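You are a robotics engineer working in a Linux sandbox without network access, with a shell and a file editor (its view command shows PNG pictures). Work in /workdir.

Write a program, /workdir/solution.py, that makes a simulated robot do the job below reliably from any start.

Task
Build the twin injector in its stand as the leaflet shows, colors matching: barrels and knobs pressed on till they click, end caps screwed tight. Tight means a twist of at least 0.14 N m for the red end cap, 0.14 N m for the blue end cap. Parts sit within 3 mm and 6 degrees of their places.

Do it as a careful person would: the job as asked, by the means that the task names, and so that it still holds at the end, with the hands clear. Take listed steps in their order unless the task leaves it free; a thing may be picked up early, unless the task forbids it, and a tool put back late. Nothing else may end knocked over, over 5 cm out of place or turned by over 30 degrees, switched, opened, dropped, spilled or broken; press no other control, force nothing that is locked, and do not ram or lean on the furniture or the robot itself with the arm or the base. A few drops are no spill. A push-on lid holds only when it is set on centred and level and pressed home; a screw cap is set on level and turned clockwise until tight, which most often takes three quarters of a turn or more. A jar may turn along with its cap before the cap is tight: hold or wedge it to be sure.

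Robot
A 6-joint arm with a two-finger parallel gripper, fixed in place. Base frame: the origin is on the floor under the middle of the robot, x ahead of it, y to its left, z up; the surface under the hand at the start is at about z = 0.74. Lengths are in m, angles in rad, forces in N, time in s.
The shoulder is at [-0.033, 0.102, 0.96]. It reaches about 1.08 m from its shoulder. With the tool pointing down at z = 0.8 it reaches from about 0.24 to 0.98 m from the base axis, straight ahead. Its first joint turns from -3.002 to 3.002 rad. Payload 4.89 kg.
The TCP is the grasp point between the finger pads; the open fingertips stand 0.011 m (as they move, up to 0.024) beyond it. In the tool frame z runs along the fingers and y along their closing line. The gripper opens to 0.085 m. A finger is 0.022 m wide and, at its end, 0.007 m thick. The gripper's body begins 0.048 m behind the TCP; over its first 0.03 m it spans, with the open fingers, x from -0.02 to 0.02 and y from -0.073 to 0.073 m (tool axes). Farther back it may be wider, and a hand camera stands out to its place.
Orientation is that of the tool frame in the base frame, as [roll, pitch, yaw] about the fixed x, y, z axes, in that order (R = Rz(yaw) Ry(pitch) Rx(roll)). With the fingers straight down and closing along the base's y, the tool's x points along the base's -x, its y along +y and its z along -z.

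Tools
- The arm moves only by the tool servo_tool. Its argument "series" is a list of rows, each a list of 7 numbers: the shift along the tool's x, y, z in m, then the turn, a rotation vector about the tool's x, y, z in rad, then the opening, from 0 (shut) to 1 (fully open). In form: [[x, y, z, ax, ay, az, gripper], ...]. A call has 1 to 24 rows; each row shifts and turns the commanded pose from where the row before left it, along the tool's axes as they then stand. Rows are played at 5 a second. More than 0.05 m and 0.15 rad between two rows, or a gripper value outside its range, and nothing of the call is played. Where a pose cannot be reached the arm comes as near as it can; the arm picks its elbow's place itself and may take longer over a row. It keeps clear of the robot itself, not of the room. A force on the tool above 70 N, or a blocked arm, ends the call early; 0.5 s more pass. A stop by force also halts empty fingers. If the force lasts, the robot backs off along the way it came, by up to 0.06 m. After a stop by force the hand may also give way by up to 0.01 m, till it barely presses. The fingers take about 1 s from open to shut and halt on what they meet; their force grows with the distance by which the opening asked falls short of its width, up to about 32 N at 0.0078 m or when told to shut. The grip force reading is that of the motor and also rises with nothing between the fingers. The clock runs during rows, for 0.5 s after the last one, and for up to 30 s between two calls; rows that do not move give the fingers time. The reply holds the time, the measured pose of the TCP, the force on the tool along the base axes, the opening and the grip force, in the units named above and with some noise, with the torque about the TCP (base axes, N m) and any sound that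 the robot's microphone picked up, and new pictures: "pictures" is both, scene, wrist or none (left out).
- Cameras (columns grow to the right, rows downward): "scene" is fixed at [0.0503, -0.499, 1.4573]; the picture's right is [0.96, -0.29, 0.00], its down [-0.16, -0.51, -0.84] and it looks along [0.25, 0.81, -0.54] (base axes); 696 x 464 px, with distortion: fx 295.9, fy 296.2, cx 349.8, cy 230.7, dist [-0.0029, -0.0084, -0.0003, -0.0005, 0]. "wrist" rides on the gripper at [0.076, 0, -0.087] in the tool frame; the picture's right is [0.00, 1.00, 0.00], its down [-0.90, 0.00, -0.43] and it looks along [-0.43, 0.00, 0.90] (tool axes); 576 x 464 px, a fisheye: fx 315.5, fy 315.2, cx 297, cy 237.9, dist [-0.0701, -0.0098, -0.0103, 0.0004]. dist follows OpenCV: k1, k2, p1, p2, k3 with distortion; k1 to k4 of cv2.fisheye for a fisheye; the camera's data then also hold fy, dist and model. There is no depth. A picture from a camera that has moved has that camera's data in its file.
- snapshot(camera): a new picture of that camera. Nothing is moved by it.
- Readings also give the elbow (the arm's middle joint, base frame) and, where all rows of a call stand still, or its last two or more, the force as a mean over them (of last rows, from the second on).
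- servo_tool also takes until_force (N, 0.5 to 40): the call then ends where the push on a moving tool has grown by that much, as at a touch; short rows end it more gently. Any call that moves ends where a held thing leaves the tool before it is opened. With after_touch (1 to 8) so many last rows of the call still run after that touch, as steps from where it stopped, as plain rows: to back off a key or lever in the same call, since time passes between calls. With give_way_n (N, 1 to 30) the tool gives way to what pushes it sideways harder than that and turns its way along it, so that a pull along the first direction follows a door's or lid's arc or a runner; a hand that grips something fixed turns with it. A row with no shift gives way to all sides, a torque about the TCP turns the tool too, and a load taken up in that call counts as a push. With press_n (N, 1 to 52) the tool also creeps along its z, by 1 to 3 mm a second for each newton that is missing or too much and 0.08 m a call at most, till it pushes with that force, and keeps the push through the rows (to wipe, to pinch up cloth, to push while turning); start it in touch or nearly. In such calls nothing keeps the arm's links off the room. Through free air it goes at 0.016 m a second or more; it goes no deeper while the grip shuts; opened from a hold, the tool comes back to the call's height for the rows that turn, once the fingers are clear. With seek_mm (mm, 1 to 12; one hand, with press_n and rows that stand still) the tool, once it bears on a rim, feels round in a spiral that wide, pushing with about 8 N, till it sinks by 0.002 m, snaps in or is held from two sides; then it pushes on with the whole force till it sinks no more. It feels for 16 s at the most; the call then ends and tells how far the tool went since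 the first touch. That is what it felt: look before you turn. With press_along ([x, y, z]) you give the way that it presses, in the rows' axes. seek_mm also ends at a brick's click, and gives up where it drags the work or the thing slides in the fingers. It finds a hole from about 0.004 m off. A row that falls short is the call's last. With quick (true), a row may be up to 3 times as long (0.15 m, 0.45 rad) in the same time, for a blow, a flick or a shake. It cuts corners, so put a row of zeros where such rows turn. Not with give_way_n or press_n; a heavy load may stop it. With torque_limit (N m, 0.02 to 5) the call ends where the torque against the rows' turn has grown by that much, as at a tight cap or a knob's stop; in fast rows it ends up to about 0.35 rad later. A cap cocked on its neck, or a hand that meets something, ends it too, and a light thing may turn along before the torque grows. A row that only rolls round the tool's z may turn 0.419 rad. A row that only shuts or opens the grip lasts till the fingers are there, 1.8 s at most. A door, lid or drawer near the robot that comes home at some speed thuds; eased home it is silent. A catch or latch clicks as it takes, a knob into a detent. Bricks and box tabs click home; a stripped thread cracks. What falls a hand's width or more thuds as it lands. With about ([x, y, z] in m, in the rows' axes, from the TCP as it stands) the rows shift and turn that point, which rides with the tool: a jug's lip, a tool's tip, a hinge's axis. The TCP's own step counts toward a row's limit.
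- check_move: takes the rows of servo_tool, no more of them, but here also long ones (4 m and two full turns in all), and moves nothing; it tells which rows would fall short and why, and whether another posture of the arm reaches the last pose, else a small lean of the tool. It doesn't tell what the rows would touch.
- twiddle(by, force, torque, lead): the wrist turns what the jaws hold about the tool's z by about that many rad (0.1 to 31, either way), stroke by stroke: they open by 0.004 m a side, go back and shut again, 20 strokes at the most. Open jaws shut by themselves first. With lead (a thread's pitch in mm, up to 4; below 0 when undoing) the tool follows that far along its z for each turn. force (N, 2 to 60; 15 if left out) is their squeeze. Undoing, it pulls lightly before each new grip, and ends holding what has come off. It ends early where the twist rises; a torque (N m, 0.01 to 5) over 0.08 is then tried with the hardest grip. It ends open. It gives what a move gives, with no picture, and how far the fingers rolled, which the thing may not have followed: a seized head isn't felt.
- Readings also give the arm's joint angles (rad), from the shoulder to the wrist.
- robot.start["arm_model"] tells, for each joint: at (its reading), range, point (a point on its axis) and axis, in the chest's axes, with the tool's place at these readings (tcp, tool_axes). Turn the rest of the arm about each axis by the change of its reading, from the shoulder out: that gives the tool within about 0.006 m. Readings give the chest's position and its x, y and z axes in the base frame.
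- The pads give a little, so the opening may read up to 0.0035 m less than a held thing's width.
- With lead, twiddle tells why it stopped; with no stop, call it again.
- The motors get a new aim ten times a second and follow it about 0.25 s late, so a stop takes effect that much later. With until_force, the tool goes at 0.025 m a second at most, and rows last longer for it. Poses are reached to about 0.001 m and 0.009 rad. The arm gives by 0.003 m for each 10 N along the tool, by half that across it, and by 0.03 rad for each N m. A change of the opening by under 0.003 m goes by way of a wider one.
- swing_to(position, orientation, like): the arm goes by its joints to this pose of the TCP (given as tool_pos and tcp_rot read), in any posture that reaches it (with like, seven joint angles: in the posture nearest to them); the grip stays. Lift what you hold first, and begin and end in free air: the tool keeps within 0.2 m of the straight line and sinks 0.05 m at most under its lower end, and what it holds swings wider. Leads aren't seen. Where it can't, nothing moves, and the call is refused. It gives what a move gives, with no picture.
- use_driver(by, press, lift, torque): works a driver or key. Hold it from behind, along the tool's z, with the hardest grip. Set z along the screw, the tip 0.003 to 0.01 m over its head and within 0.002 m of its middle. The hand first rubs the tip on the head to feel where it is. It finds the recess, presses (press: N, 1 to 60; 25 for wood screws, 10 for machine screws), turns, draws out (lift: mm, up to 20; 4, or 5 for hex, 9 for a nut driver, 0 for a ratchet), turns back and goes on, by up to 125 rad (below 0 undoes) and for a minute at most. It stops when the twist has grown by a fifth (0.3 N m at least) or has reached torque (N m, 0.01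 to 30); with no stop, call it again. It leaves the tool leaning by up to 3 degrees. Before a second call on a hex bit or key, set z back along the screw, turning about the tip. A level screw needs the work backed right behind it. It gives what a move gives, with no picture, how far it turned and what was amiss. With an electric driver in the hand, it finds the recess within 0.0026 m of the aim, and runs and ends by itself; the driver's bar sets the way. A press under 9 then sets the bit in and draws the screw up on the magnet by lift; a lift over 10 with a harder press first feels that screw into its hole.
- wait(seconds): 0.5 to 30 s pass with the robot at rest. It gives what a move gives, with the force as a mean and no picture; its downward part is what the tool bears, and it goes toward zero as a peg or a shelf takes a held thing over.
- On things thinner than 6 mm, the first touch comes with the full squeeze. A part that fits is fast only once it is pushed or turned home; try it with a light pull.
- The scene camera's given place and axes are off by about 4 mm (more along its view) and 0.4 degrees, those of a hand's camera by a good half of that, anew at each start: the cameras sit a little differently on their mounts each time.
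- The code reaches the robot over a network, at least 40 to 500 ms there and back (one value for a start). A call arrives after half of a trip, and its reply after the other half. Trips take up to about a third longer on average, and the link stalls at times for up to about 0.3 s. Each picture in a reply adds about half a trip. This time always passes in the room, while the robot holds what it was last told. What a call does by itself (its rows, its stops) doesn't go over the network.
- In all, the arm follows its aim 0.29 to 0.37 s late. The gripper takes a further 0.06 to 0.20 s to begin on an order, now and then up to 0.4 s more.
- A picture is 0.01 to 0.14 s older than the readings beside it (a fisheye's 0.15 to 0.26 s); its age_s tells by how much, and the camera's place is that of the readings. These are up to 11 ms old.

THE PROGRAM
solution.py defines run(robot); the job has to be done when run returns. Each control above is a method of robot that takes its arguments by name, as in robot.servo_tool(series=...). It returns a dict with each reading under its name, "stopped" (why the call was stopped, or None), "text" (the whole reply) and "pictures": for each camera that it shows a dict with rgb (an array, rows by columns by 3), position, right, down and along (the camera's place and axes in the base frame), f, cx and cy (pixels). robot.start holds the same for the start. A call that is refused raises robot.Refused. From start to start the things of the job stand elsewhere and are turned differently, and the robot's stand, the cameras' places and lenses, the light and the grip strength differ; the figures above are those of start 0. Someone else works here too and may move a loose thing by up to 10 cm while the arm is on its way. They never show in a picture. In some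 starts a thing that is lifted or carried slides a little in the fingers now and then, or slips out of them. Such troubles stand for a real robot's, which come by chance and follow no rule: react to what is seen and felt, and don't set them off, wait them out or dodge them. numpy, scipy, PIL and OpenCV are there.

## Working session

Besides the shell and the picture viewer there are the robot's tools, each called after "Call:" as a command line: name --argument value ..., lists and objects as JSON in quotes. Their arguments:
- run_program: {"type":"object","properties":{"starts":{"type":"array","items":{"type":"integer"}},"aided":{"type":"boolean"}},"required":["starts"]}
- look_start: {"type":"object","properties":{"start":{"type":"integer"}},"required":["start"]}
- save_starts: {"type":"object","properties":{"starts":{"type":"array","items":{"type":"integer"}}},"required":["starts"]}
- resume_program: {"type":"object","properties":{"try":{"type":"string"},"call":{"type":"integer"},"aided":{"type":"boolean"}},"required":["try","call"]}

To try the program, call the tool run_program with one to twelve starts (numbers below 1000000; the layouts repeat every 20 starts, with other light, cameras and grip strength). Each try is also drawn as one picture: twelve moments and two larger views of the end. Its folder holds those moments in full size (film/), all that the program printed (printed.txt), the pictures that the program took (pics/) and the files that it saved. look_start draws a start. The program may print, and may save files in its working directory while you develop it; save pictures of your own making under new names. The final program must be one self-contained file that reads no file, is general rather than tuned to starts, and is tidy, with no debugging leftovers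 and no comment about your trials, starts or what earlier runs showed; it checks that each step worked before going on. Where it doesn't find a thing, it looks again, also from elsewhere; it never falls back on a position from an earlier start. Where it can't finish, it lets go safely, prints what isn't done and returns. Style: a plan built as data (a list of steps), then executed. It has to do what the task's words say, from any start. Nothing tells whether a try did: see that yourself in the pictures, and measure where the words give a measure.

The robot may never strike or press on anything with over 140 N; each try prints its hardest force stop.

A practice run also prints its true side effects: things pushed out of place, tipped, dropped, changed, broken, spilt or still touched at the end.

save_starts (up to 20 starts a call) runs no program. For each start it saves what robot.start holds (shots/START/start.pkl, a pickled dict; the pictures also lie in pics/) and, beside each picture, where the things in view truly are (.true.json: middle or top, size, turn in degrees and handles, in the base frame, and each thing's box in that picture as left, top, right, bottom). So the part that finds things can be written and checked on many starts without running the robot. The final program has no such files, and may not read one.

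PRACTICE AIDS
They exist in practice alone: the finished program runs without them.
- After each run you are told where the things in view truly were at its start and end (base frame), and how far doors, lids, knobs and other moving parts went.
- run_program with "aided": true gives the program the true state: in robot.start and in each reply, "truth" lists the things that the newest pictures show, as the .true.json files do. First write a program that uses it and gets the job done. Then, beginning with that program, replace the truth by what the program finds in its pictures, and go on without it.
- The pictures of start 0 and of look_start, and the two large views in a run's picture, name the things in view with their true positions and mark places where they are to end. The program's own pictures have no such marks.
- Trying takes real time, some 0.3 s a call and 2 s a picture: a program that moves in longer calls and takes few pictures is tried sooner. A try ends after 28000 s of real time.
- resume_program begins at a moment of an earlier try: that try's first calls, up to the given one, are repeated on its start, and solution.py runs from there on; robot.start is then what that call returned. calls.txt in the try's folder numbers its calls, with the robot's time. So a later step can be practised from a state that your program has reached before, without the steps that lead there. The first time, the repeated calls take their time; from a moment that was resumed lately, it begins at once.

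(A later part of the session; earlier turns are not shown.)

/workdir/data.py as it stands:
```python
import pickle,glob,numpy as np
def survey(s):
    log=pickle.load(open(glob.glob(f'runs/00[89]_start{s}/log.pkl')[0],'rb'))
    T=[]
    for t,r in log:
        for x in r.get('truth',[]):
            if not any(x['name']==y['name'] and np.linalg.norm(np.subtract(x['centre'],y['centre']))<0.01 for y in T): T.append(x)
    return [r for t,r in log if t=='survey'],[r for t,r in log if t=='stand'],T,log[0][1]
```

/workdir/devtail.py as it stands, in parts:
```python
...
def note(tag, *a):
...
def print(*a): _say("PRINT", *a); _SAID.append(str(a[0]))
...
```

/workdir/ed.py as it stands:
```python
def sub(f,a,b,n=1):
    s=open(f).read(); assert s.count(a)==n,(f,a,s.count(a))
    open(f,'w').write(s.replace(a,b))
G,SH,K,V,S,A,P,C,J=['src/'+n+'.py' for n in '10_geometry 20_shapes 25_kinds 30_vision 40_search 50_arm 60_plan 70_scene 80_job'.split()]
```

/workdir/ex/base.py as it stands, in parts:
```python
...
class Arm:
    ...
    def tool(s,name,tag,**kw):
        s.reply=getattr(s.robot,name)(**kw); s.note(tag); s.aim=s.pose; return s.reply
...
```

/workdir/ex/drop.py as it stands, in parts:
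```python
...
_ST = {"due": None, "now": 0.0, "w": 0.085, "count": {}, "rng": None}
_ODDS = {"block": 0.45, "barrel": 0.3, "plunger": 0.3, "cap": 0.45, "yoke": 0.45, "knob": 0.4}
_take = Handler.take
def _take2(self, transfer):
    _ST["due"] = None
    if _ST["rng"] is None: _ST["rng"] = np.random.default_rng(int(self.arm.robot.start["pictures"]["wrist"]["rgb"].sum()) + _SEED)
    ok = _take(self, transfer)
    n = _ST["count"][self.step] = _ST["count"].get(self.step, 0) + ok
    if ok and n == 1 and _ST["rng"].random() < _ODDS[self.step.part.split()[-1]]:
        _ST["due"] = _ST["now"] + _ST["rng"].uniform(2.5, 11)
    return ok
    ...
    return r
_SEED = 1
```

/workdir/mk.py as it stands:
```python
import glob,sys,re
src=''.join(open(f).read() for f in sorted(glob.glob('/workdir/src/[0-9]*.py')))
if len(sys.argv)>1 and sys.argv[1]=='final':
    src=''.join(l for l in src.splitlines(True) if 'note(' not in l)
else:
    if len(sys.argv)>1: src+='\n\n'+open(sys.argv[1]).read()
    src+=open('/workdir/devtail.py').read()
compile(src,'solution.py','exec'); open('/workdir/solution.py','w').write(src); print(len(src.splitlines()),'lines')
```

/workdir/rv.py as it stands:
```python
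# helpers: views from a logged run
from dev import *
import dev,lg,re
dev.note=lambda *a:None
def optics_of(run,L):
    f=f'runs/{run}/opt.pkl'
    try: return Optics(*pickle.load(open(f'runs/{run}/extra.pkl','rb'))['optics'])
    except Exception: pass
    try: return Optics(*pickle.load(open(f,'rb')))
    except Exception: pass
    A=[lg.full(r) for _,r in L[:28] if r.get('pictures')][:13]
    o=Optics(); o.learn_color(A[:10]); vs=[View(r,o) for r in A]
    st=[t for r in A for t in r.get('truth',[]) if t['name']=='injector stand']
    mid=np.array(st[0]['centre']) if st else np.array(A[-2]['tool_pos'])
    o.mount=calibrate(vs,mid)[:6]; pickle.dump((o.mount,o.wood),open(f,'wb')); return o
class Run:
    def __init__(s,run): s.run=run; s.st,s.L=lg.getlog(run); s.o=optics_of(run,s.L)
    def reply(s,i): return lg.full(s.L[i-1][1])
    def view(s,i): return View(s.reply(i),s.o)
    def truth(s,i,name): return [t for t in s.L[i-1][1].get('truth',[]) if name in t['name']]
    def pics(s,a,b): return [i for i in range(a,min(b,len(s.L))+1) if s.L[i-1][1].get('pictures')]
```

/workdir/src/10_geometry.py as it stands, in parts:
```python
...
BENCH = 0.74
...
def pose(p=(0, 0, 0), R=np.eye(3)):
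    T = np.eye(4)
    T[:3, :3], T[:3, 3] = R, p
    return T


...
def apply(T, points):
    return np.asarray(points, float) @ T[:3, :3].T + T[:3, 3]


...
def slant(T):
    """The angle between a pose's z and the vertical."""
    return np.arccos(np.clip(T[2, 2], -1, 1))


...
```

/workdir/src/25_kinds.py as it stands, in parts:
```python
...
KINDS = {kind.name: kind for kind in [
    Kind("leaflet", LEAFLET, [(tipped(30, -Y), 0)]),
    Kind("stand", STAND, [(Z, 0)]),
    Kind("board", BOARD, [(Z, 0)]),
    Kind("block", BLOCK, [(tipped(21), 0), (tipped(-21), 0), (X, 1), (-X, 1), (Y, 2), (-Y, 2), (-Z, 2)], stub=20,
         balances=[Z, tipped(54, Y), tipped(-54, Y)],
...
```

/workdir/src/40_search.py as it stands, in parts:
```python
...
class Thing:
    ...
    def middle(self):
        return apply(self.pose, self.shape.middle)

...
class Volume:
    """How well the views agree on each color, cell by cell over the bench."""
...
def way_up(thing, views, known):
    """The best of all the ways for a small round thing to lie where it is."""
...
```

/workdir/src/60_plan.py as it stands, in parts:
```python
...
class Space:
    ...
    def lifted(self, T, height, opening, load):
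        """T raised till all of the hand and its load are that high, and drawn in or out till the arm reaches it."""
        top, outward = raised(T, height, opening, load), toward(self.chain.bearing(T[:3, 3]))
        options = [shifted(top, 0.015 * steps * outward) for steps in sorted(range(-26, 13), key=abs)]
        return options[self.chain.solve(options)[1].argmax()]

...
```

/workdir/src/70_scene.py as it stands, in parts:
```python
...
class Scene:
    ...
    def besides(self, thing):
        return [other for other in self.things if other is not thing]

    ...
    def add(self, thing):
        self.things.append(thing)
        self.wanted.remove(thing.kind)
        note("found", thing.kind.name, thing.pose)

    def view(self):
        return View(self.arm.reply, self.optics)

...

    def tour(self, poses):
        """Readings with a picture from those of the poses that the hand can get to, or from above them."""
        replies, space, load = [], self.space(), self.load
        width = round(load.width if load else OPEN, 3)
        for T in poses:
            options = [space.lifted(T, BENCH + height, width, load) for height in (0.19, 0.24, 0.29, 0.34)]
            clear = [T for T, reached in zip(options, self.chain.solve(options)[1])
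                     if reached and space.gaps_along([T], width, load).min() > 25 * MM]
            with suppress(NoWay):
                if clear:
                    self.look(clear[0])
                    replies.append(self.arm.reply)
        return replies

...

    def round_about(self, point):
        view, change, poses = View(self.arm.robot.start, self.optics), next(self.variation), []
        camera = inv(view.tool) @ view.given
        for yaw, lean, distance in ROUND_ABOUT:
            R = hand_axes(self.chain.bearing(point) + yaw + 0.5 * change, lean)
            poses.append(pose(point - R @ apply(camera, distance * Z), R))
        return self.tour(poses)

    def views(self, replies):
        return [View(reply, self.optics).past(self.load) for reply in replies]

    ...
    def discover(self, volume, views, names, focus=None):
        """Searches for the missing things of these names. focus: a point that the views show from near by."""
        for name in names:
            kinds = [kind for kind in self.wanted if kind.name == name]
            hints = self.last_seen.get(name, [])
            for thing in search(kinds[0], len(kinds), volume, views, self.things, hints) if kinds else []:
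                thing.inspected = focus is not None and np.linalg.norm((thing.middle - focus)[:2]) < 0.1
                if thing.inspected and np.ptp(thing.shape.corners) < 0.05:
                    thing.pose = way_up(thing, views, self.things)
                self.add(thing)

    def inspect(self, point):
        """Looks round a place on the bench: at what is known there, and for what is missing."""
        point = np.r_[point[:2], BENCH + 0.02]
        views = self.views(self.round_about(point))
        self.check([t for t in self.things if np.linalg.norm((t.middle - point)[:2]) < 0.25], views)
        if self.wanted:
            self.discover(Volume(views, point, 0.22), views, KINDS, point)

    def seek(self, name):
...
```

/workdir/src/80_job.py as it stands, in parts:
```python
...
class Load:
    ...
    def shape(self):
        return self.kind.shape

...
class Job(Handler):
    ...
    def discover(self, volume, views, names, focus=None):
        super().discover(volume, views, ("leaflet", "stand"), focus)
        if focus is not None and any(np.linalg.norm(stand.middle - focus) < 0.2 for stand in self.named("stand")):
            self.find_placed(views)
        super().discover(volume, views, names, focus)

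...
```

```bash
cat /tmp/bash_jobs.1000/6c8bff4c1c72/stdout /tmp/bash_jobs.1000/6c8bff4c1c72/stderr; ls /tmp/bash_jobs.1000/6c8bff4c1c72; cat /tmp/a.txt; ps aux --sort=-%cpu | head -6 | cut -c1-160
```

```text
41 37 i WRONG red cap [614. 102. 761.] t0 e1 true [613. 101. 761.] t180
025_start41 36 ok 421s
025_start40 46 ok 524s
43 250 i WRONG knob [332. 658. 752.] t0 e3 true [333. 657. 754.] t82
43 253 i WRONG knob [332. 658. 752.] t0 e2 true [333. 657. 754.] t82
43 634 i WRONG knob [688. 421. 754.] t59 e1 true [688. 421. 753.] t104
025_start43 30 ok 403s
45 355 i WRONG knob [497. 640. 752.] t0 e1 true [497. 640. 753.] t58
45 400 i MISS yoke [550.  54. 786.] t0
45 413 i MISS yoke [550.  54. 786.] t0
45 427 i MISS yoke [550.  54. 786.] t0
45 473 i FALSE plunger [627. -69. 817.] t0 e81 true [ 607. -129.  766.] t81
025_start45 33 ok 382s
pid
rc
stderr
stdout
waiter
43 250 i WRONG knob [332. 658. 752.] t0 e3 true [333. 657. 754.] t82
43 253 i WRONG knob [332. 658. 752.] t0 e2 true [333. 657. 754.] t82
43 634 i WRONG knob [688. 421. 754.] t59 e1 true [688. 421. 753.] t104
025_start43 30 ok 403s
45 355 i WRONG knob [497. 640. 752.] t0 e1 true [497. 640. 753.] t58
45 400 i MISS yoke [550.  54. 786.] t0
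45 413 i MISS yoke [550.  54. 786.] t0
45 427 i MISS yoke [550.  54. 786.] t0
45 473 i FALSE plunger [627. -69. 817.] t0 e81 true [ 607. -129.  766.] t81
025_start45 33 ok 382s
USER       PID %CPU %MEM    VSZ   RSS TTY      STAT START   TIME COMMAND
root         1  0.5  0.3  68152 13696 ?        S<Ll Dec21   3:29 /process_api --firecracker-init --addr 0.0.0.0:2024 --max-ws-buffer-size 32768 --block-local-co
root        40  0.0  0.0      0     0 ?        SN   Dec21   0:08 [khugepaged]
root      7562  0.0  0.0      0     0 ?        I    00:25   0:01 [kworker/0:2-virtio_vsock]
root        38  0.0  0.0      0     0 ?        S    Dec21   0:06 [kcompactd0]
```

```bash
cd /workdir && export OMP_NUM_THREADS=1 OPENBLAS_NUM_THREADS=1 && cat > t_way.py <<'E'
# way_up from the two views on the way down to a knob, or from the three of an inspection
from disc import *
import dev,re
def ranks(th,vs):
    N=[]; dev.note=lambda *a:N.append(a); P=way_up(th,vs,[])
    return f"{np.degrees(slant(P)):.0f} ("+' '.join(f"{np.degrees(slant(f.pose)):.0f}:{f.support*100:.0f},{f.marks*100:.0f}" for _,_,f in N[:3])+')'
for run in sys.argv[1:]:
    r=Run(run); cs=[int(c) for c in re.findall(r'\[(\d+)\] target knob',open(f'runs/{run}/notes.txt').read())]; seen=set()
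    for c in cs:
        if c-1 in cs or r.L[c-1][1]['width']<0.033 or c+1 not in cs: continue
        vs=[r.view(c),r.view(c+1)]; ts=[t for i in range(1,c+2) for t in r.truth(i,'knob')][::-1]; tool=vs[1].tool[:3,3]
        t=next((t for t in ts if np.linalg.norm(tool[:2]-t['centre'][:2])<0.04),None)
        if not t or (key:=(t['tilt'],tuple(np.round(t['centre'],2)))) in seen: continue
        seen.add(key); th=Thing(KINDS['knob'],pose([*t['centre'][:2],BENCH]))
        print(run[-2:],c,'true',t['tilt'],'| both',ranks(th,vs),'| near',ranks(th,vs[1:]),flush=True)
E
python3 t_way.py 025_start43 025_start45 023_start26 > /tmp/a.txt 2>&1 & python3 t_way.py 025_start40 025_start41 023_start28 022_start2 022_start3; wait; cat /tmp/a.txt; python3 replay.py 025_start43:253 -v
```

```text
40 440 true 0 | both 0 (0:34,22 0:34,22 104:28,15) | near 0 (59:3,6 59:2,0 59:2,0)
40 450 true 0 | both 0 (0:85,53 0:85,53 104:62,24) | near 0 (0:85,50 0:85,50 104:68,22)
40 467 true 0 | both 0 (0:81,40 0:81,40 104:66,30) | near 0 (0:80,36 0:80,36 104:63,25)
40 499 true 0 | both 0 (0:84,45 0:84,45 180:80,4) | near 0 (0:85,46 0:85,46 104:72,19)
40 519 true 0 | both 0 (0:83,47 0:83,47 104:74,18) | near 0 (0:84,48 0:84,48 104:69,17)
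40 540 true 180 | both 180 (180:78,66 61:58,22 60:57,21) | near 180 (180:69,50 104:46,14 104:53,0)
40 555 true 106 | both 81 (81:68,10 104:50,33 81:60,8) | near 81 (81:73,0 104:48,32 59:60,0)
41 522 true 0 | both 0 (0:81,45 0:81,45 180:80,3) | near 0 (0:83,54 0:83,54 180:82,0)
28 309 true 0 | both 0 (0:81,55 0:81,55 104:62,34) | near 0 (0:81,57 0:81,57 104:48,45)
28 326 true 0 | both 0 (0:80,52 0:80,52 104:76,27) | near 0 (0:80,55 0:80,55 104:65,24)
28 346 true 180 | both 180 (180:78,57 104:60,32 81:49,23) | near 180 (180:70,29 104:57,29 104:36,51)
28 482 true 180 | both 180 (180:87,66 59:54,31 0:63,4) | near 180 (180:82,54 104:61,24 104:47,32)
28 830 true 179 | both 180 (180:86,57 104:58,17 104:66,0) | near 180 (180:81,52 104:64,35 104:60,18)
t2 308 true 0 | both 0 (0:88,60 0:88,60 104:72,31) | near 0 (0:88,61 0:88,61 104:77,28)
t2 334 true 0 | both 0 (0:36,29 0:36,29 104:31,17) | near 0 (0:0,0 0:0,0 81:0,0)
t2 344 true 0 | both 0 (0:87,65 0:87,65 86:61,39) | near 0 (0:87,68 0:87,68 104:69,20)
t3 310 true 0 | both 0 (0:82,44 0:82,44 180:79,0) | near 0 (0:82,48 0:82,48 104:60,33)
t3 331 true 0 | both 0 (0:85,62 0:85,62 104:79,28) | near 0 (0:87,67 0:87,67 104:73,28)
43 128 true 0 | both 0 (0:79,32 0:79,32 180:80,2) | near 0 (0:79,34 0:79,34 180:80,0)
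43 149 true 180 | both 180 (180:85,59 60:60,12 104:65,1) | near 180 (180:80,50 104:53,14 104:49,18)
43 167 true 106 | both 104 (104:55,37 81:69,6 108:60,7) | near 104 (104:51,34 81:69,0 104:53,11)
43 185 true 0 | both 0 (0:79,57 0:79,57 104:48,52) | near 0 (0:79,58 0:79,58 104:43,50)
43 218 true 180 | both 180 (180:82,58 60:63,17 83:65,0) | near 180 (180:80,53 81:60,0 104:58,3)
43 236 true 58 | both 59 (59:57,27 59:46,40 104:69,1) | near 59 (59:33,58 59:47,34 59:49,30)
43 255 true 82 | both 104 (104:62,75 81:73,46 81:73,37) | near 104 (104:55,64 81:70,40 81:73,33)
45 266 true 0 | both 0 (0:85,64 0:85,64 104:60,28) | near 0 (0:83,63 0:83,63 180:67,0)
45 286 true 0 | both 0 (0:85,52 0:85,52 104:76,31) | near 0 (0:88,60 0:88,60 104:64,33)
45 320 true 180 | both 180 (180:81,69 84:62,0 104:62,0) | near 180 (180:76,62 81:65,0 59:62,0)
45 341 true 81 | both 81 (81:79,18 104:56,27 104:52,19) | near 81 (81:83,39 104:43,33 104:43,25)
26 353 true 0 | both 0 (0:82,47 0:82,47 106:74,8) | near 0 (0:83,54 0:83,54 180:77,0)
26 377 true 0 | both 0 (0:76,43 0:76,43 104:60,26) | near 0 (0:73,48 0:73,48 104:55,23)
26 396 true 58 | both 58 (58:65,67 59:60,66 59:46,33) | near 59 (59:51,66 81:31,40 104:33,34)
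    tried 20
    knob 0.80 s0.70 m0.11 n252 [332. 658. 752.] 180 
    knob 0.85 s0.60 m0.16 n338 [332. 658. 752.] 0 
    knob 0.78 s0.61 m0.14 n260 [333. 658. 754.] 104 
    knob 0.79 s0.59 m0.07 n260 [332. 658. 754.] 104 
    knob 0.79 s0.60 m0.05 n252 [333. 658. 753.] 81 
43 253 i WRONG knob [332. 658. 752.] t0 e2 true [333. 657. 754.] t82
```

```bash
cd /workdir && export OMP_NUM_THREADS=1 OPENBLAS_NUM_THREADS=1 && python3 - <<'E'
from ed import *
sub(C,'''    def tour(self, poses):''','''    def tour(self, poses, floor=0.19):''')
sub(C,'''space.lifted(T, BENCH + height, width, load) for height in (0.19, 0.24, 0.29, 0.34)]''','''space.lifted(T, BENCH + floor + more, width, load) for more in (0, 0.05, 0.1, 0.15)]''')
sub(C,'''    def round_about(self, point):''','''    def round_about(self, point, closer=0.0):''')
sub(C,'''apply(camera, distance * Z), R))
        return self.tour(poses)''','''apply(camera, (distance - closer) * Z), R))
        return self.tour(poses, 0.19 - closer)''')
sub(C,'''                if thing.inspected and np.ptp(thing.shape.corners) < 0.05:
                    thing.pose = way_up(thing, views, self.things)
''','')
sub(C,'''        if self.wanted:
            self.discover(Volume(views, point, 0.22), views, KINDS, point)
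''','''        count = len(self.things)
        if self.wanted:
            self.discover(Volume(views, point, 0.22), views, KINDS, point)
        for thing in self.things[count:]:
            if thing.inspected and np.ptp(thing.shape.corners) < 0.05 and thing.middle[2] < BENCH + 0.06:
                close = self.views(self.round_about(thing.middle, 0.12))
                thing.pose = way_up(thing, close + views, self.besides(thing))
                note("found", "close " + thing.kind.name, thing.pose)
''')
E
sed -i 's/_SEED = 1/_SEED = 2/; s/"block": 0.45, "barrel": 0.3, "plunger": 0.3, "cap": 0.45, "yoke": 0.45, "knob": 0.4/"block": 0.4, "barrel": 0.3, "plunger": 0.35, "cap": 0.35, "yoke": 0.4, "knob": 0.5/; s/uniform(2.5, 11)/uniform(1.5, 8)/' ex/drop.py
python3 t_det.py 5 6 > /tmp/d.txt & python3 t_det.py 8 9;  wait; cat /tmp/d.txt; python3 t_off.py 0 4 7 | cut -c1-300; python3 mk.py ex/drop.py
```

```text
8 8s 52s leaflet 73,78,78(57,22) | stand 106,88,84 | board 86,91,100 | block 82,81,83 | redbarr 83,82,82 | bluebar 80,81,81 | redcap 90,98,94 | bluecap 94,100,100 | yoke 85,95,96 | plunger 82,93,93/79,96,96 | knob 83,83,41/78,82,41
9 6s 48s leaflet 70,70,70(56,16) | stand 83,85,70 | board 84,94,99 | block 77,81,81 | redbarr 84,80,80 | bluebar 88,83,83 | redcap 91,99,93 | bluecap 90,87,100 | yoke 83,87,95 | plunger 79,93,93/77,94,94 | knob 71,83,57/64,87,53
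5 8s 54s leaflet 73,63,63(60,16) | stand 90,81,74 | board 85,93,97 | block 81,82,84 | redbarr 79,81,81 | bluebar 75,76,76 | redcap 97,96,100 | bluecap 100,96,98 | yoke 81,92,90 | plunger 78,91,91/76,93,93 | knob 73,75,45/67,77,42
6 6s 52s leaflet 76,90,90(60,23) | stand 95,86,77 | board 64,81,87 | block 74,77,76 | redbarr 80,82,82 | bluebar 69,76,76(41,27) | redcap 100,88,100 | bluecap 92,97,100 | yoke 84,84,98 | plunger 80,89,89/78,88,88 | knob 70,74,23/69,80,48
0 24s bock[l21/0 b11 v98 n21 z13 0.9s] rrel[b10 v100 n11 z7 0.4s] brel[b10 v100 n9 z7 0.4s] pger[b9 v100 n10 z7 0.8s] pger[b9 v100 n15 z7 0.7s] rcap[b10 v100 n16 z13 1.3s] bcap[l8/8 b10 v100 n11 z4 1.0s] yoke[b10 v99 n11 z7 0.4s] knob[b9 v100 n14 z7 0.6s] knob[b10 v97 n11 z7 0.6s]
4 38s bock>B[l37/52  n28 z19 0.8s] bock[l45/45 b10 v46 n30 z11 1.1s] rrel[b12 v98 n9 z7 0.4s] brel[b10 v100 n22 z19 1.1s] pger[b11 v100 n9 z7 0.6s] pger[b9 v100 n9 z7 0.7s] rcap[b10 v100 n18 z22 1.6s] bcap[b10 v100 n11 z7 1.0s] yoke[b9 v98 n11 z7 0.7s] knob[b10 v99 n13 z7 0.8s] knob[l22/22 b9 v98 n1
7 18s bock[b11 v96 n22 z13 0.8s] rrel>B[l53/37  n22 z6 0.2s] rrel[b10 v100 n15 z7 0.5s] brel[b10 v100 n18 z13 0.6s] pger[b9 v100 n12 z7 0.7s] pger[b9 v100 n18 z7 0.7s] rcap[b10 v100 n11 z7 1.1s] bcap[b10 v100 n13 z7 0.9s] yoke[b9 v98 n18 z7 0.5s] knob[b9 v100 n11 z7 0.6s] knob[b10 v100 n12 z7 0.7s]
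2083 lines
```

```bash
cd /workdir && ls && wc -l src/*.py && cat mk.py && ls runs | tail -20
```

```text
cal.pkl
cal1.py
cam.py
col1.py
crops.py
crops2.py
data.py
dcrop.py
det_a.txt
det_b.txt
dev.py
devtail.py
disc.py
dr.sh
dump.py
ed.py
ex
ex1.py
inhand.pkl
lay
lg.py
lib0.py
lib1.py
meas.py
mk.py
mkex.py
mont.py
nt.sh
pics
replay.py
runs
rv.py
shots
show.py
sinks.py
slips.py
solution.py
solution_022.py
sp.py
src
src_019
src_020
src_022
src_old
start0
t1.py
t_board.py
t_cal.py
t_cand.py
t_close.py
t_det.py
t_dim.py
t_fit.py
t_hand.py
t_inhand.py
t_k.py
t_knob.py
t_leaf.py
t_lying.py
t_moved.py
t_odds.py
t_off.py
t_old.py
t_plan.py
t_rest.py
t_room.py
t_slide.py
t_track.py
t_way.py
tr.py
v
  250 src/10_geometry.py
   68 src/20_shapes.py
   60 src/25_kinds.py
  290 src/30_vision.py
  225 src/40_search.py
  176 src/50_arm.py
  206 src/60_plan.py
  173 src/70_scene.py
  539 src/80_job.py
 1987 total
import glob,sys,re
src=''.join(open(f).read() for f in sorted(glob.glob('/workdir/src/[0-9]*.py')))
if len(sys.argv)>1 and sys.argv[1]=='final':
    src=''.join(l for l in src.splitlines(True) if 'note(' not in l)
else:
    if len(sys.argv)>1: src+='\n\n'+open(sys.argv[1]).read()
    src+=open('/workdir/devtail.py').read()
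compile(src,'solution.py','exec'); open('/workdir/solution.py','w').write(src); print(len(src.splitlines()),'lines')
023_start22
023_start23
023_start25
023_start26
023_start28
023_start29
023_start31
023_start33
023_start34
023_start37
024_start40
024_start41
024_start42
024_start43
024_start44
024_start45
025_start40
025_start41
025_start43
025_start45
```

```bash
cd /workdir && cat src/80_job.py
```

```text
# ---------------------------------------------------------------- taking parts and setting them down

GRIPPED = np.array([1 * MM, 1 * MM, 0, 0, 0, 0.02])
SETTING_HEIGHTS = (0, 4 * MM, 8 * MM)
SLIDING = np.array([0.15 * MM, 0.3 * MM, 1.5 * MM, 0.002, 0.015, 0.002])


@dataclass
class Load:
    """The held part: its pose in the tool frame, how well it showed when it was taken, and what it leaves in view."""
    kind: Kind
    grip: Grip
    pose: np.ndarray
    support: float = 0.0
    view: View = None
    engaged: bool = False

    @property
    def shape(self):
        return self.kind.shape

    @property
    def width(self):
        return self.grip.width * MM

    @property
    def pinch(self):
        return np.array(self.grip.point) * MM

    @property
    def hold(self):
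        return Hold(self.grip, inv(self.pose), 0.0)


def places(shape, ups, spots, height):
    return [pose(spot + height * Z, rot(yaw * Z)) @ resting(shape, up)
            for spot in spots for up in ups for yaw in np.radians(np.arange(0, 360, 20))]


class Handler(Scene):

    def confirmed(self, thing, view, sigma, reaches, least):
        """A thing's fit in a close view. If that does not show it, the thing is given up as lost."""
        result = fit(thing.shape, thing.pose, [view], sigma, blockers(self.besides(thing), thing.pose), reaches)
        note("target", thing.kind.name, result, thing.pose)
        if result.support < least:
            self.lose(thing)
            raise Trouble(f"the {thing.kind.name} is not as it was seen")
        return result

    def still_there(self, transfer, view):
        """Checks the thing and its neighbours in a view; tells whether the transfer still holds."""
        thing, before, count = transfer.thing, transfer.thing.pose, len(self.things)
        self.check([t for t in self.besides(thing) if t.shape.gap(t.pose, thing.skin) < FAR
                    or np.linalg.norm(t.middle - thing.middle) < 0.17], [view])
        if len(self.things) < count:
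            raise Trouble(f"something near the {thing.kind.name} is not as it was seen")
        thing.pose = self.confirmed(thing, view, LEVEL, (10, 5, 3), 0.25 if thing.inspected else 0.42).pose
        transfer.source.part = thing.pose @ inv(before) @ transfer.source.part
        moved = np.linalg.norm(apply(before, thing.shape.middle) - thing.middle)
        return moved < 5 * MM and (thing.kind.round or thing.shape.apart(before, thing.pose) < 5 * MM)

    def close_on(self, transfer, pinch):
        """Takes the fingers round the thing and shuts them; returns the thing's fit in the view from there."""
        arm, thing, source = self.arm, transfer.thing, transfer.source
        near = shifted(transfer.grasp, 2 * MM * Z)
        behind, over = source.way_off(near)
        arm.move(over)
        touched = arm.follow(between(over, behind, 4 * MM) + between(behind, near, 4 * MM), until_force=6)
        if not touched:
            arm.centre(transfer.grasp, pinch)
            arm.grip(0, pictures="wrist")
        if touched or abs(arm.pinched - transfer.hold.grip.width * MM) > 4 * MM:
            self.lose(thing)
            raise Trouble(f"the fingers did not get round the {thing.kind.name}")
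        return self.confirmed(thing, self.view(), GRIPPED, (6, 3), 0.12)

    def take(self, transfer):
        """Grips the thing, if it is where the transfer has it; tells whether it did."""
        arm, thing, hold, source = self.arm, transfer.thing, transfer.hold, transfer.source
        over = source.way_off(transfer.grasp)[1]
        high = self.space().lifted(over, BENCH + OVER_ALL, OPEN, None)
        for T in ([high] if high[2, 3] > over[2, 3] + 0.04 else []) + [over]:
            if not self.still_there(transfer, self.look(T, source.opening)):
                return False
        load = Load(thing.kind, hold.grip, inv(hold.tool))
        pinch = apply(load.pose, load.pinch)
        try:
            seen = self.close_on(transfer, pinch)
        except Trouble:
            self.missed.append(transfer.grasp)
            arm.aim = arm.pose
            self.withdraw(source)
            raise
        likely = shifted(seen.pose, (thing.middle - apply(seen.pose, thing.shape.middle)) / 2)
        actual = inv(arm.pose) @ likely @ inv(thing.pose) @ source.part
        load.pose = turned(load.pose, rotvec(actual[:3, :3] @ hold.tool[:3, :3]) * Y, pinch)
        load.pose = shifted(load.pose, (apply(actual, load.pinch) - pinch) * [1, 0, 1])
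        load.support, load.view = seen.support, self.view().past(load)
        self.things, self.load = self.besides(thing), load
        return True

    def check_load(self, view):
        """Follows a part that has slid or turned in the fingers; tells whether it is held as before."""
        load, held, across = self.load, view.tool @ self.load.pose, view.tool[:3, 1]
        level = unit(np.cross(across, Z))
        axes = np.stack([level, across, np.cross(level, across)], 1)

        def fit_from(drop, pitch, sigma):
            T = shifted(turned(held, pitch * across, apply(held, load.pinch)), -drop * MM * Z)
            return fit(load.shape, T, [view], sigma, reaches=(5, 3), pivot=load.pinch, axes=axes)

        unmoved = fit_from(0, 0, SLIDING.clip(max=0.3 * MM))
        note("load", load, unmoved, held)
        if unmoved.support > 0.8 * load.support:
            return True
        best = max((fit_from(drop, pitch, SLIDING) for drop in range(0, 31, 3) for pitch in (0, -0.1, 0.1, -0.25, 0.25)),
                   key=lambda other: other.support)
        note("slid", load.kind.name, best, held)
        if best.support < max(unmoved.support + 0.15, 0.7 * load.support) or load.shape.apart(best.pose, held) < 2 * MM:
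            return True
        load.pose, load.support = inv(view.tool) @ best.pose, best.support
        return False

    def let_go(self, opening):
        self.arm.ease()
        self.arm.grip(opening)
        if self.load:
            self.wanted.append(self.load.kind)
            self.load = None

    def withdraw(self, stance):
        """Opens the fingers and takes them clear of the part, for a view."""
        self.let_go(stance.opening)
        behind, over = stance.way_off(self.arm.aim)
        self.arm.follow(between(self.arm.aim, behind, 0.01) + between(behind, over, 0.02), still=2, pictures="wrist")
        return self.view()

    def set_down(self, stance):
        """Sets the held part on the bench."""
        arm, load = self.arm, self.load
        self.check_load(self.look(shifted(stance.part @ inv(load.pose), stance.rise * Z)))
        arm.move(shifted(stance.part @ inv(load.pose), 20 * MM * Z), step=0.02, still=2)
        arm.creep(-35 * MM, 3)
        arm.follow([], still=2)
        T = arm.pose @ load.pose
        self.withdraw(stance)
        self.add(Thing(load.kind, shifted(T, (BENCH - load.shape.lowest(T)) * Z)))

    def put_back(self):
        """Gets rid of the held part where there is room."""
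        load, space = self.load, self.space()
        thing = Thing(load.kind, self.arm.pose @ load.pose)
        spots = self.free_spots(thing)
        for up, height in itertools.product(load.kind.stable + [thing.pose[2, :3]] if spots else [], SETTING_HEIGHTS):
            stance = space.stance(load.shape, load.hold, places(load.shape, [up], spots, height))
            if stance:
                return self.set_down(stance)
        raise Trouble(f"there is no room to set the {load.kind.name} down")

    def onto_bench(self, thing):
        """A way to set a thing down where there is room, nearer to upright if it can be."""
        rests = thing.kind.rests
        now = max(rests, key=lambda rest: rest[0] @ thing.pose[2, :3])[1]
        space, spots = self.space(thing), self.free_spots(thing)
        for lifts, height in itertools.product(sorted({max(now - 1, 0), now}), SETTING_HEIGHTS):
            targets = places(thing.shape, [up for up, rank in rests if rank == lifts], spots, height)
            transfer = targets and space.transfer(thing, targets)
            if transfer:
                return transfer
        return None

    def free_hand(self):
        """Empties the hand and takes it straight up, above what is near."""
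        arm = self.arm
        with suppress(Trouble):
            arm.follow([], still=3)
        if not (self.load and arm.holding) or self.load.engaged:
            self.let_go(arm.opening or arm.pinched + 8 * MM)
        near = [t.shape.highest(t.pose) for t in self.things if np.linalg.norm((t.middle - arm.aim[:3, 3])[:2]) < 0.12]
        arm.follow(self.space().climb(arm.aim, max(near + [BENCH + 0.05]) + 0.025, round(arm.reply["width"], 3), self.load))
        if self.load:
            self.put_back()


# ---------------------------------------------------------------- the job

@dataclass(frozen=True)
class Step:
    """A part and its place, in mm from the middle of the stand's underside.

    x: along the stand. seat: the height of the part's underside at the end. The other heights count from the seat:
    entry, where it begins to go in; within, where it is surely in; rest, where it stays till it is made fast.
    lean: how far the tool may lean there (degrees). yielding: whether it is felt in with a hand that gives way.
    finish: what makes the part fast, and with what push (N).
    """
    part: str
    x: float
    seat: float
    entry: float
    within: float
    rest: float = 0.0
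    lean: float = 16.0
    yielding: bool = False
    finish: str = ""
    push: float = 0.0

    def __str__(self):
        return self.part + ("" if KINDS[self.part].count == 1 else f" on the {'red' if self.x < 0 else 'blue'} side")


PLAN = [
    Step("block", 0, seat=20, entry=14, within=3.5, lean=50, yielding=True),
    Step("red barrel", -PITCH, seat=54, entry=14, within=12.7, rest=7, finish="click", push=31),
    Step("blue barrel", PITCH, seat=54, entry=14, within=12.7, rest=7, finish="click", push=31),
    Step("plunger", -PITCH, seat=74, entry=99, within=30, lean=24),
    Step("plunger", PITCH, seat=74, entry=99, within=30, lean=24),
    Step("red cap", -PITCH, seat=161, entry=68, within=10, rest=4.5, finish="screw", push=13),
    Step("blue cap", PITCH, seat=161, entry=68, within=10, rest=4.5, finish="screw", push=13),
    Step("yoke", 0, seat=209, entry=20, within=7, lean=31),
    Step("knob", -PITCH, seat=221, entry=8, within=4.5, lean=31, finish="click", push=13),
    Step("knob", PITCH, seat=221, entry=8, within=4.5, lean=31, finish="click", push=13)]

TIGHT = 0.14
TOLERANCE = 3 * MM
HOP = 25 * MM
NUDGES = [(0, 0), (0, 0), (1.5, 0), (-1.5, 0), (0, 1.5), (0, -1.5)]
ROLL_RANGE = 2.75
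GUIDED = np.array([0.4 * MM, 0.4 * MM, 1.5 * MM, 0.002, 0.002, 0.005])


class Job(Handler):
    """step: the step at hand. fast: whether its part was felt to go home."""

    def __init__(self, robot):
        super().__init__(robot)
        self.step, self.fast = PLAN[0], False

    # ------------------------------------------------------------ the stand and what is in it

    def seat(self):
        return self.stand().pose @ pose(np.array([self.step.x, 0, self.step.seat]) * MM)

    def seats(self):
        kind = KINDS[self.step.part]
        return spun(self.seat(), 36 if kind.round else 2 if kind.shape is YOKE else 1)

    def in_line(self, T):
        """Whether a part at T stands on the step's seat or a little above it."""
        x, y, z = T[:3, 3] - self.seat()[:3, 3]
        return np.hypot(x, y) < TOLERANCE and -5 * MM < z < 22 * MM and slant(T) < 0.05

    def placed(self):
        return next((thing for thing in self.named(self.step.part) if self.in_line(thing.pose)), None)

    def find_placed(self, views):
        """Looks for the step's part on its seat, a little above it, or caught there at one end."""
        kind, stand, seat = KINDS[self.step.part], self.stand(), self.seat()
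        if kind in self.wanted and not self.placed():
            guesses = [shifted(seat, height * MM * Z) for height in range(0, 22, 3)]
            guesses += [turned(guesses[2], pitch * seat[:3, 1], apply(guesses[2], kind.shape.middle))
                        for pitch in (-0.1, 0.1) if not kind.round]
            fits = [fit(kind.shape, T, views, GUIDED, [(stand.shape, stand.pose)], (5, 3)) for T in guesses]
            best = max(fits, key=lambda f: f.support - np.linalg.norm((f.pose - seat)[:3, 3] * [60, 60, 8]))
            note("built", kind.name, best, seat)
            if best.support > 0.4 and best.count > 30:
                self.add(Thing(kind, best.pose, inspected=True))

    def discover(self, volume, views, names, focus=None):
        super().discover(volume, views, ("leaflet", "stand"), focus)
        if focus is not None and any(np.linalg.norm(stand.middle - focus) < 0.2 for stand in self.named("stand")):
            self.find_placed(views)
        super().discover(volume, views, names, focus)

    def measure_stand(self, view, hidden_by=()):
        """Corrects the stand's place from a view; tells whether it is much where it was."""
        stand = self.stand()
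        before = stand.pose
        result = fit(stand.shape, before, [view], LEVEL, [*blockers(self.besides(stand), before), *hidden_by])
        note("stand", result, before)
        if result.support > 0.4:
            stand.pose = result.pose
        else:
            self.lose(stand)
            self.inspect(stand.middle)
        return result.support > 0.4 and stand.shape.apart(before, stand.pose) < 4 * MM

    # ------------------------------------------------------------ bringing a part to its place

    def choose(self):
        """The next move for the step, and whether it takes the part into the stand."""
        step, lean = self.step, np.radians(self.step.lean)
        for thing in self.seek(step.part):
            if thing in self.things and not (thing.inspected or thing in self.plain):
                self.lose(thing)
                self.inspect(thing.middle)
        placed = self.placed()
        transfer = placed and self.space(placed).transfer(placed, spins(placed), most_lean=lean)
        if transfer:
            transfer.source = transfer.target
            return transfer, True
        things, top = self.seek(step.part), self.seat()[2, 3] + step.entry * MM
        for final in (True, False):
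            transfers = [self.space(t).transfer(t, self.seats(), top, lean) if final else self.onto_bench(t) for t in things]
            if any(transfers):
                return min(filter(None, transfers), key=lambda transfer: transfer.cost), final
        for thing in things:
            thing.inspected = False
        raise Trouble(f"the {step.part} is not in reach")

    def beside(self, over):
        """A pose level with the one over the stand and a short clear hop from it, where the camera sees the stand."""
        load, stand, space, width = self.load, self.stand(), self.space(), round(self.load.width, 3)
        outline = apply(over @ load.pose, load.shape.skin[::5])[:, :2]
        plate = cKDTree(stand.skin[:, :2])
        everything = cKDTree(np.concatenate([thing.skin[:, :2] for thing in self.things]))
        options = []
        for way in map(toward, np.arange(16) * np.pi / 8):
            distance = next(d for d in np.arange(0.04, 0.5, 0.01) if plate.query(outline + d * way[:2])[0].min() > 0.02)
            T = shifted(over, distance * way)
            seen = load.view.sees(apply(load.view.tool @ inv(T), stand.skin)).mean()
            crowded = soft(everything.query(outline + distance * way[:2])[0].min(), 0.02, 0)
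            options.append((distance + 0.2 * np.linalg.norm((T - self.arm.aim)[:2, 3]) - 0.3 * seen + 0.1 * crowded, T))
        allowed = np.minimum(0.7 * space.gaps_along([over], width, load), 15 * MM)
        for _, T in sorted(options, key=lambda option: option[0]):
            hop = between(over, T, 0.02)
            if self.chain.solve(hop)[1].all() and (space.gaps_along(hop, width, load) >= allowed).all():
                return T
        return over

    def approach(self):
        """Carries the held part to the stand, checks both, and takes it over its place; returns the stance there."""
        step, load = self.step, self.load
        lift = (step.entry * MM + HOP) * Z
        for _ in range(4):
            seat = self.seat()
            stance = self.space().stance(load.shape, load.hold, self.seats(), seat[2, 3] + step.entry * MM,
                                         np.radians(step.lean + 15))
            if not stance:
                break
            view = self.look(self.beside(shifted(stance.part @ inv(load.pose), lift)))
            if all([self.check_load(view), self.measure_stand(view.past(load))]):
                stance.part = self.seat() @ inv(seat) @ stance.part
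                self.arm.move(shifted(stance.part @ inv(load.pose), lift))
                return stance
        raise Trouble(f"the {step.part} cannot be set in as it is held")

    def short_of_seat(self):
        return (self.arm.pose @ self.load.pose)[2, 3] - self.seat()[2, 3]

    def sink(self):
        """Lowers the held part till it goes no farther; tells whether it is then in."""
        arm, rest = self.arm, self.step.rest * MM
        arm.snapped = False
        for _ in range(6):
            before = self.short_of_seat()
            if before > rest + 3 * MM:
                arm.creep(rest - before, 4)
            arm.press(5)
            if arm.snapped or self.short_of_seat() > before - 0.7 * MM or self.short_of_seat() < rest + 0.7 * MM:
                break
            arm.ease()
        note("sink", self.short_of_seat() * 1e3)
        return arm.snapped or -5 * MM < self.short_of_seat() < self.step.within * MM

    def feel_in(self):
        """Lowers the held part with a hand that gives way, stepping off any rim toward the side that sinks."""
        arm, step, level = self.arm, self.step, self.arm.aim[:3, :3]
        for _ in range(4):
            arm.creep(-self.short_of_seat(), 2.5)
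            for _ in range(2):
                before = self.short_of_seat()
                arm.press(5, 12, give_way_n=1)
                if self.short_of_seat() < MM or self.short_of_seat() > before - 1.5 * MM:
                    break
            note("feel", self.short_of_seat() * 1e3, rotvec(arm.pose[:3, :3] @ level.T) * 1e3)
            if self.short_of_seat() < step.within * MM:
                return self.short_of_seat() > -5 * MM
            aside = 1.3 * MM * unit(np.cross(rotvec(arm.pose[:3, :3] @ level.T), Z))
            arm.centre(pose(arm.pose[:3, 3] + aside + (step.entry * MM - self.short_of_seat()) * Z, level))
        return False

    def caught(self):
        """Tells by a light pull whether the held part has gone in after all."""
        self.arm.ease()
        return self.arm.creep(8 * MM, 2.5)

    def insert(self, stance):
        """Sets the held part in; returns the stance at which it is held there."""
        arm, load, step = self.arm, self.load, self.step
        for nudge in NUDGES:
            if not self.in_line(arm.pose @ load.pose):
                stance = self.approach()
                arm.centre(shifted(stance.part @ inv(load.pose), np.r_[nudge, step.entry + 3] * MM), load.pose[:3, 3])
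            if self.feel_in() if step.yielding else self.sink() or step.finish == "click" and self.caught():
                load.engaged = True
                return stance
            arm.rise(step.entry * MM + HOP - self.short_of_seat(), step=0.01)
        raise Trouble(f"the {step.part} does not go in")

    # ------------------------------------------------------------ making it fast

    def click(self):
        """Presses the held part on, harder and harder; tells whether it clicked."""
        for force in span(9, self.step.push, (self.step.push - 9) / 4.5):
            if not self.arm.snapped:
                self.arm.press(force)
        return self.arm.snapped

    def screw(self):
        """Turns the cap down stroke by stroke, then twists it tight while a push keeps the barrel from turning."""
        arm, step, grip, space = self.arm, self.step, self.load.grip, self.space()
        centre = self.seat()[:3, 3] + ((grip.point[2] - grip.depth + 1.5) * MM + fingertip(grip.width * MM)) * Z
        opening = (grip.width + 9) * MM
        poses = [pose(centre, hand_axes(self.chain.bearing(centre) - roll))
                 for roll in np.arange(-ROLL_RANGE, ROLL_RANGE + 0.01, 0.25)]
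        q, reached = self.chain.solve(poses)
        free, count = ndimage.label([ok and space.gaps(T, angles, opening).min() > 2 * MM
                                     for T, angles, ok in zip(poses, q, reached)])
        arc = np.flatnonzero(free == np.bincount(free, free > 0).argmax())
        if not count or len(arc) < 6:
            raise Trouble(f"there is no room to turn the {step.part}")
        first, last = q[arc[[0, -1]], 5]

        def room():
            return last - arm.reply["joint angles"][-1]

        def regrip():
            arm.ease()
            arm.grip(opening)
            back = room() - (last - first)
            rows = int(abs(back) / 0.4) + 1
            arm.follow([arm.aim @ pose(R=rot(back * i / rows * Z)) for i in range(1, rows + 1)])
            arm.centre(poses[arc[0]])
            arm.grip(0)
            if abs(arm.pinched - grip.width * MM) > 4 * MM:
                raise Trouble(f"the fingers did not get round the {step.part}")

        def twist(push):
            """The twist that the cap bears as it is turned on under a push."""
            if room() < 0.9:
                regrip()
            arm.press(push)
            twists = []
            for _ in range(4):
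                arm.press(push, 4, 0.05)
                twists.append(arm.reply["moment"][2])
            note("twists", push, twists)
            return np.mean(twists[1:])

        if np.linalg.norm((arm.pose[:3, 3] - centre)[:2]) > 1.3 * MM or slant(arm.pose) < np.pi - 0.025:
            regrip()
        for _ in range(16):
            if not 0.9 < room() < last - first + 0.1:
                regrip()
            if arm.press(4, int(min(room(), 4.8) / 0.2), 0.2, torque_limit=0.10):
                for push in (step.push, step.push + 3, step.push + 7):
                    borne = twist(push)
                    if borne > TIGHT + 0.04:
                        return True
                    if borne < 0.1:
                        break
        raise Trouble(f"the {step.part} does not get tight")

    # ------------------------------------------------------------ a step from beginning to end

    def advance(self):
        """Takes the step's part, and builds it in or sets it down so that it can be."""
        step = self.step
        transfer, final = self.choose()
        note("transfer", step.part, final, transfer)
        if not self.take(transfer):
            return
        again, self.fast = transfer.source is transfer.target, False
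        if not again:
            self.arm.rise(transfer.source.rise, step=0.015)
        if not final:
            self.set_down(transfer.target)
            return
        stance = self.insert(transfer.target)
        if not step.finish:
            self.fast = abs(self.short_of_seat()) < 2 * MM
        elif step.finish == "click":
            self.fast = self.click() or again
        elif step.finish == "screw":
            self.fast, stance.opening = self.screw(), min(stance.opening, self.load.width + 9 * MM)
        view = self.withdraw(stance)
        self.measure_stand(view, [(transfer.thing.shape, self.seat())])
        self.find_placed([view])
        if not self.placed():
            raise Trouble(f"the {step.part} is not seen in its place")

    def done(self):
        """Whether the step's part sits in its place, and fast. If so, it counts as part of the stand from now on."""
        step, part, stand = self.step, self.placed(), self.stand()
        if not part:
            return False
        height = abs(part.pose[2, 3] - self.seat()[2, 3])
        if not (self.fast and height < TOLERANCE if step.finish else self.fast or height < TOLERANCE):
            return False
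        solids = [solid.moved(np.array([step.x, 0, step.seat]) * MM) for solid in part.shape.solids]
        stand.kind = Kind("stand", Shape(*stand.shape.solids, *solids), stand.kind.rests)
        self.things = self.besides(part)
        return True

    def do(self, step):
        """Carries out a step. Where something goes wrong, it frees the hand, looks round there and tries again."""
        self.step, self.fast, mishap = step, False, None
        for _ in range(20):
            try:
                if mishap is not None:
                    self.free_hand()
                    self.inspect(mishap)
                    mishap = None
                if self.done():
                    return
                self.advance()
            except Trouble as trouble:
                print(f"{step}: {trouble}")
                mishap = self.arm.pose[:3, 3] if mishap is None else mishap
        raise Stuck(f"the {step} could not be built in")


def run(robot):
    job, left = Job(robot), list(PLAN)
    try:
        job.survey()
        while left:
            job.do(left[0])
            left.pop(0)
    except (Stuck, Trouble, robot.Refused) as reason:
        print(f"Giving up: {reason}")
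    for _ in range(3):
        with suppress(Stuck, Trouble, robot.Refused):
            job.free_hand()
            break
    print("Not done: " + ", ".join(map(str, left)) if left else "The injector is built.")
```

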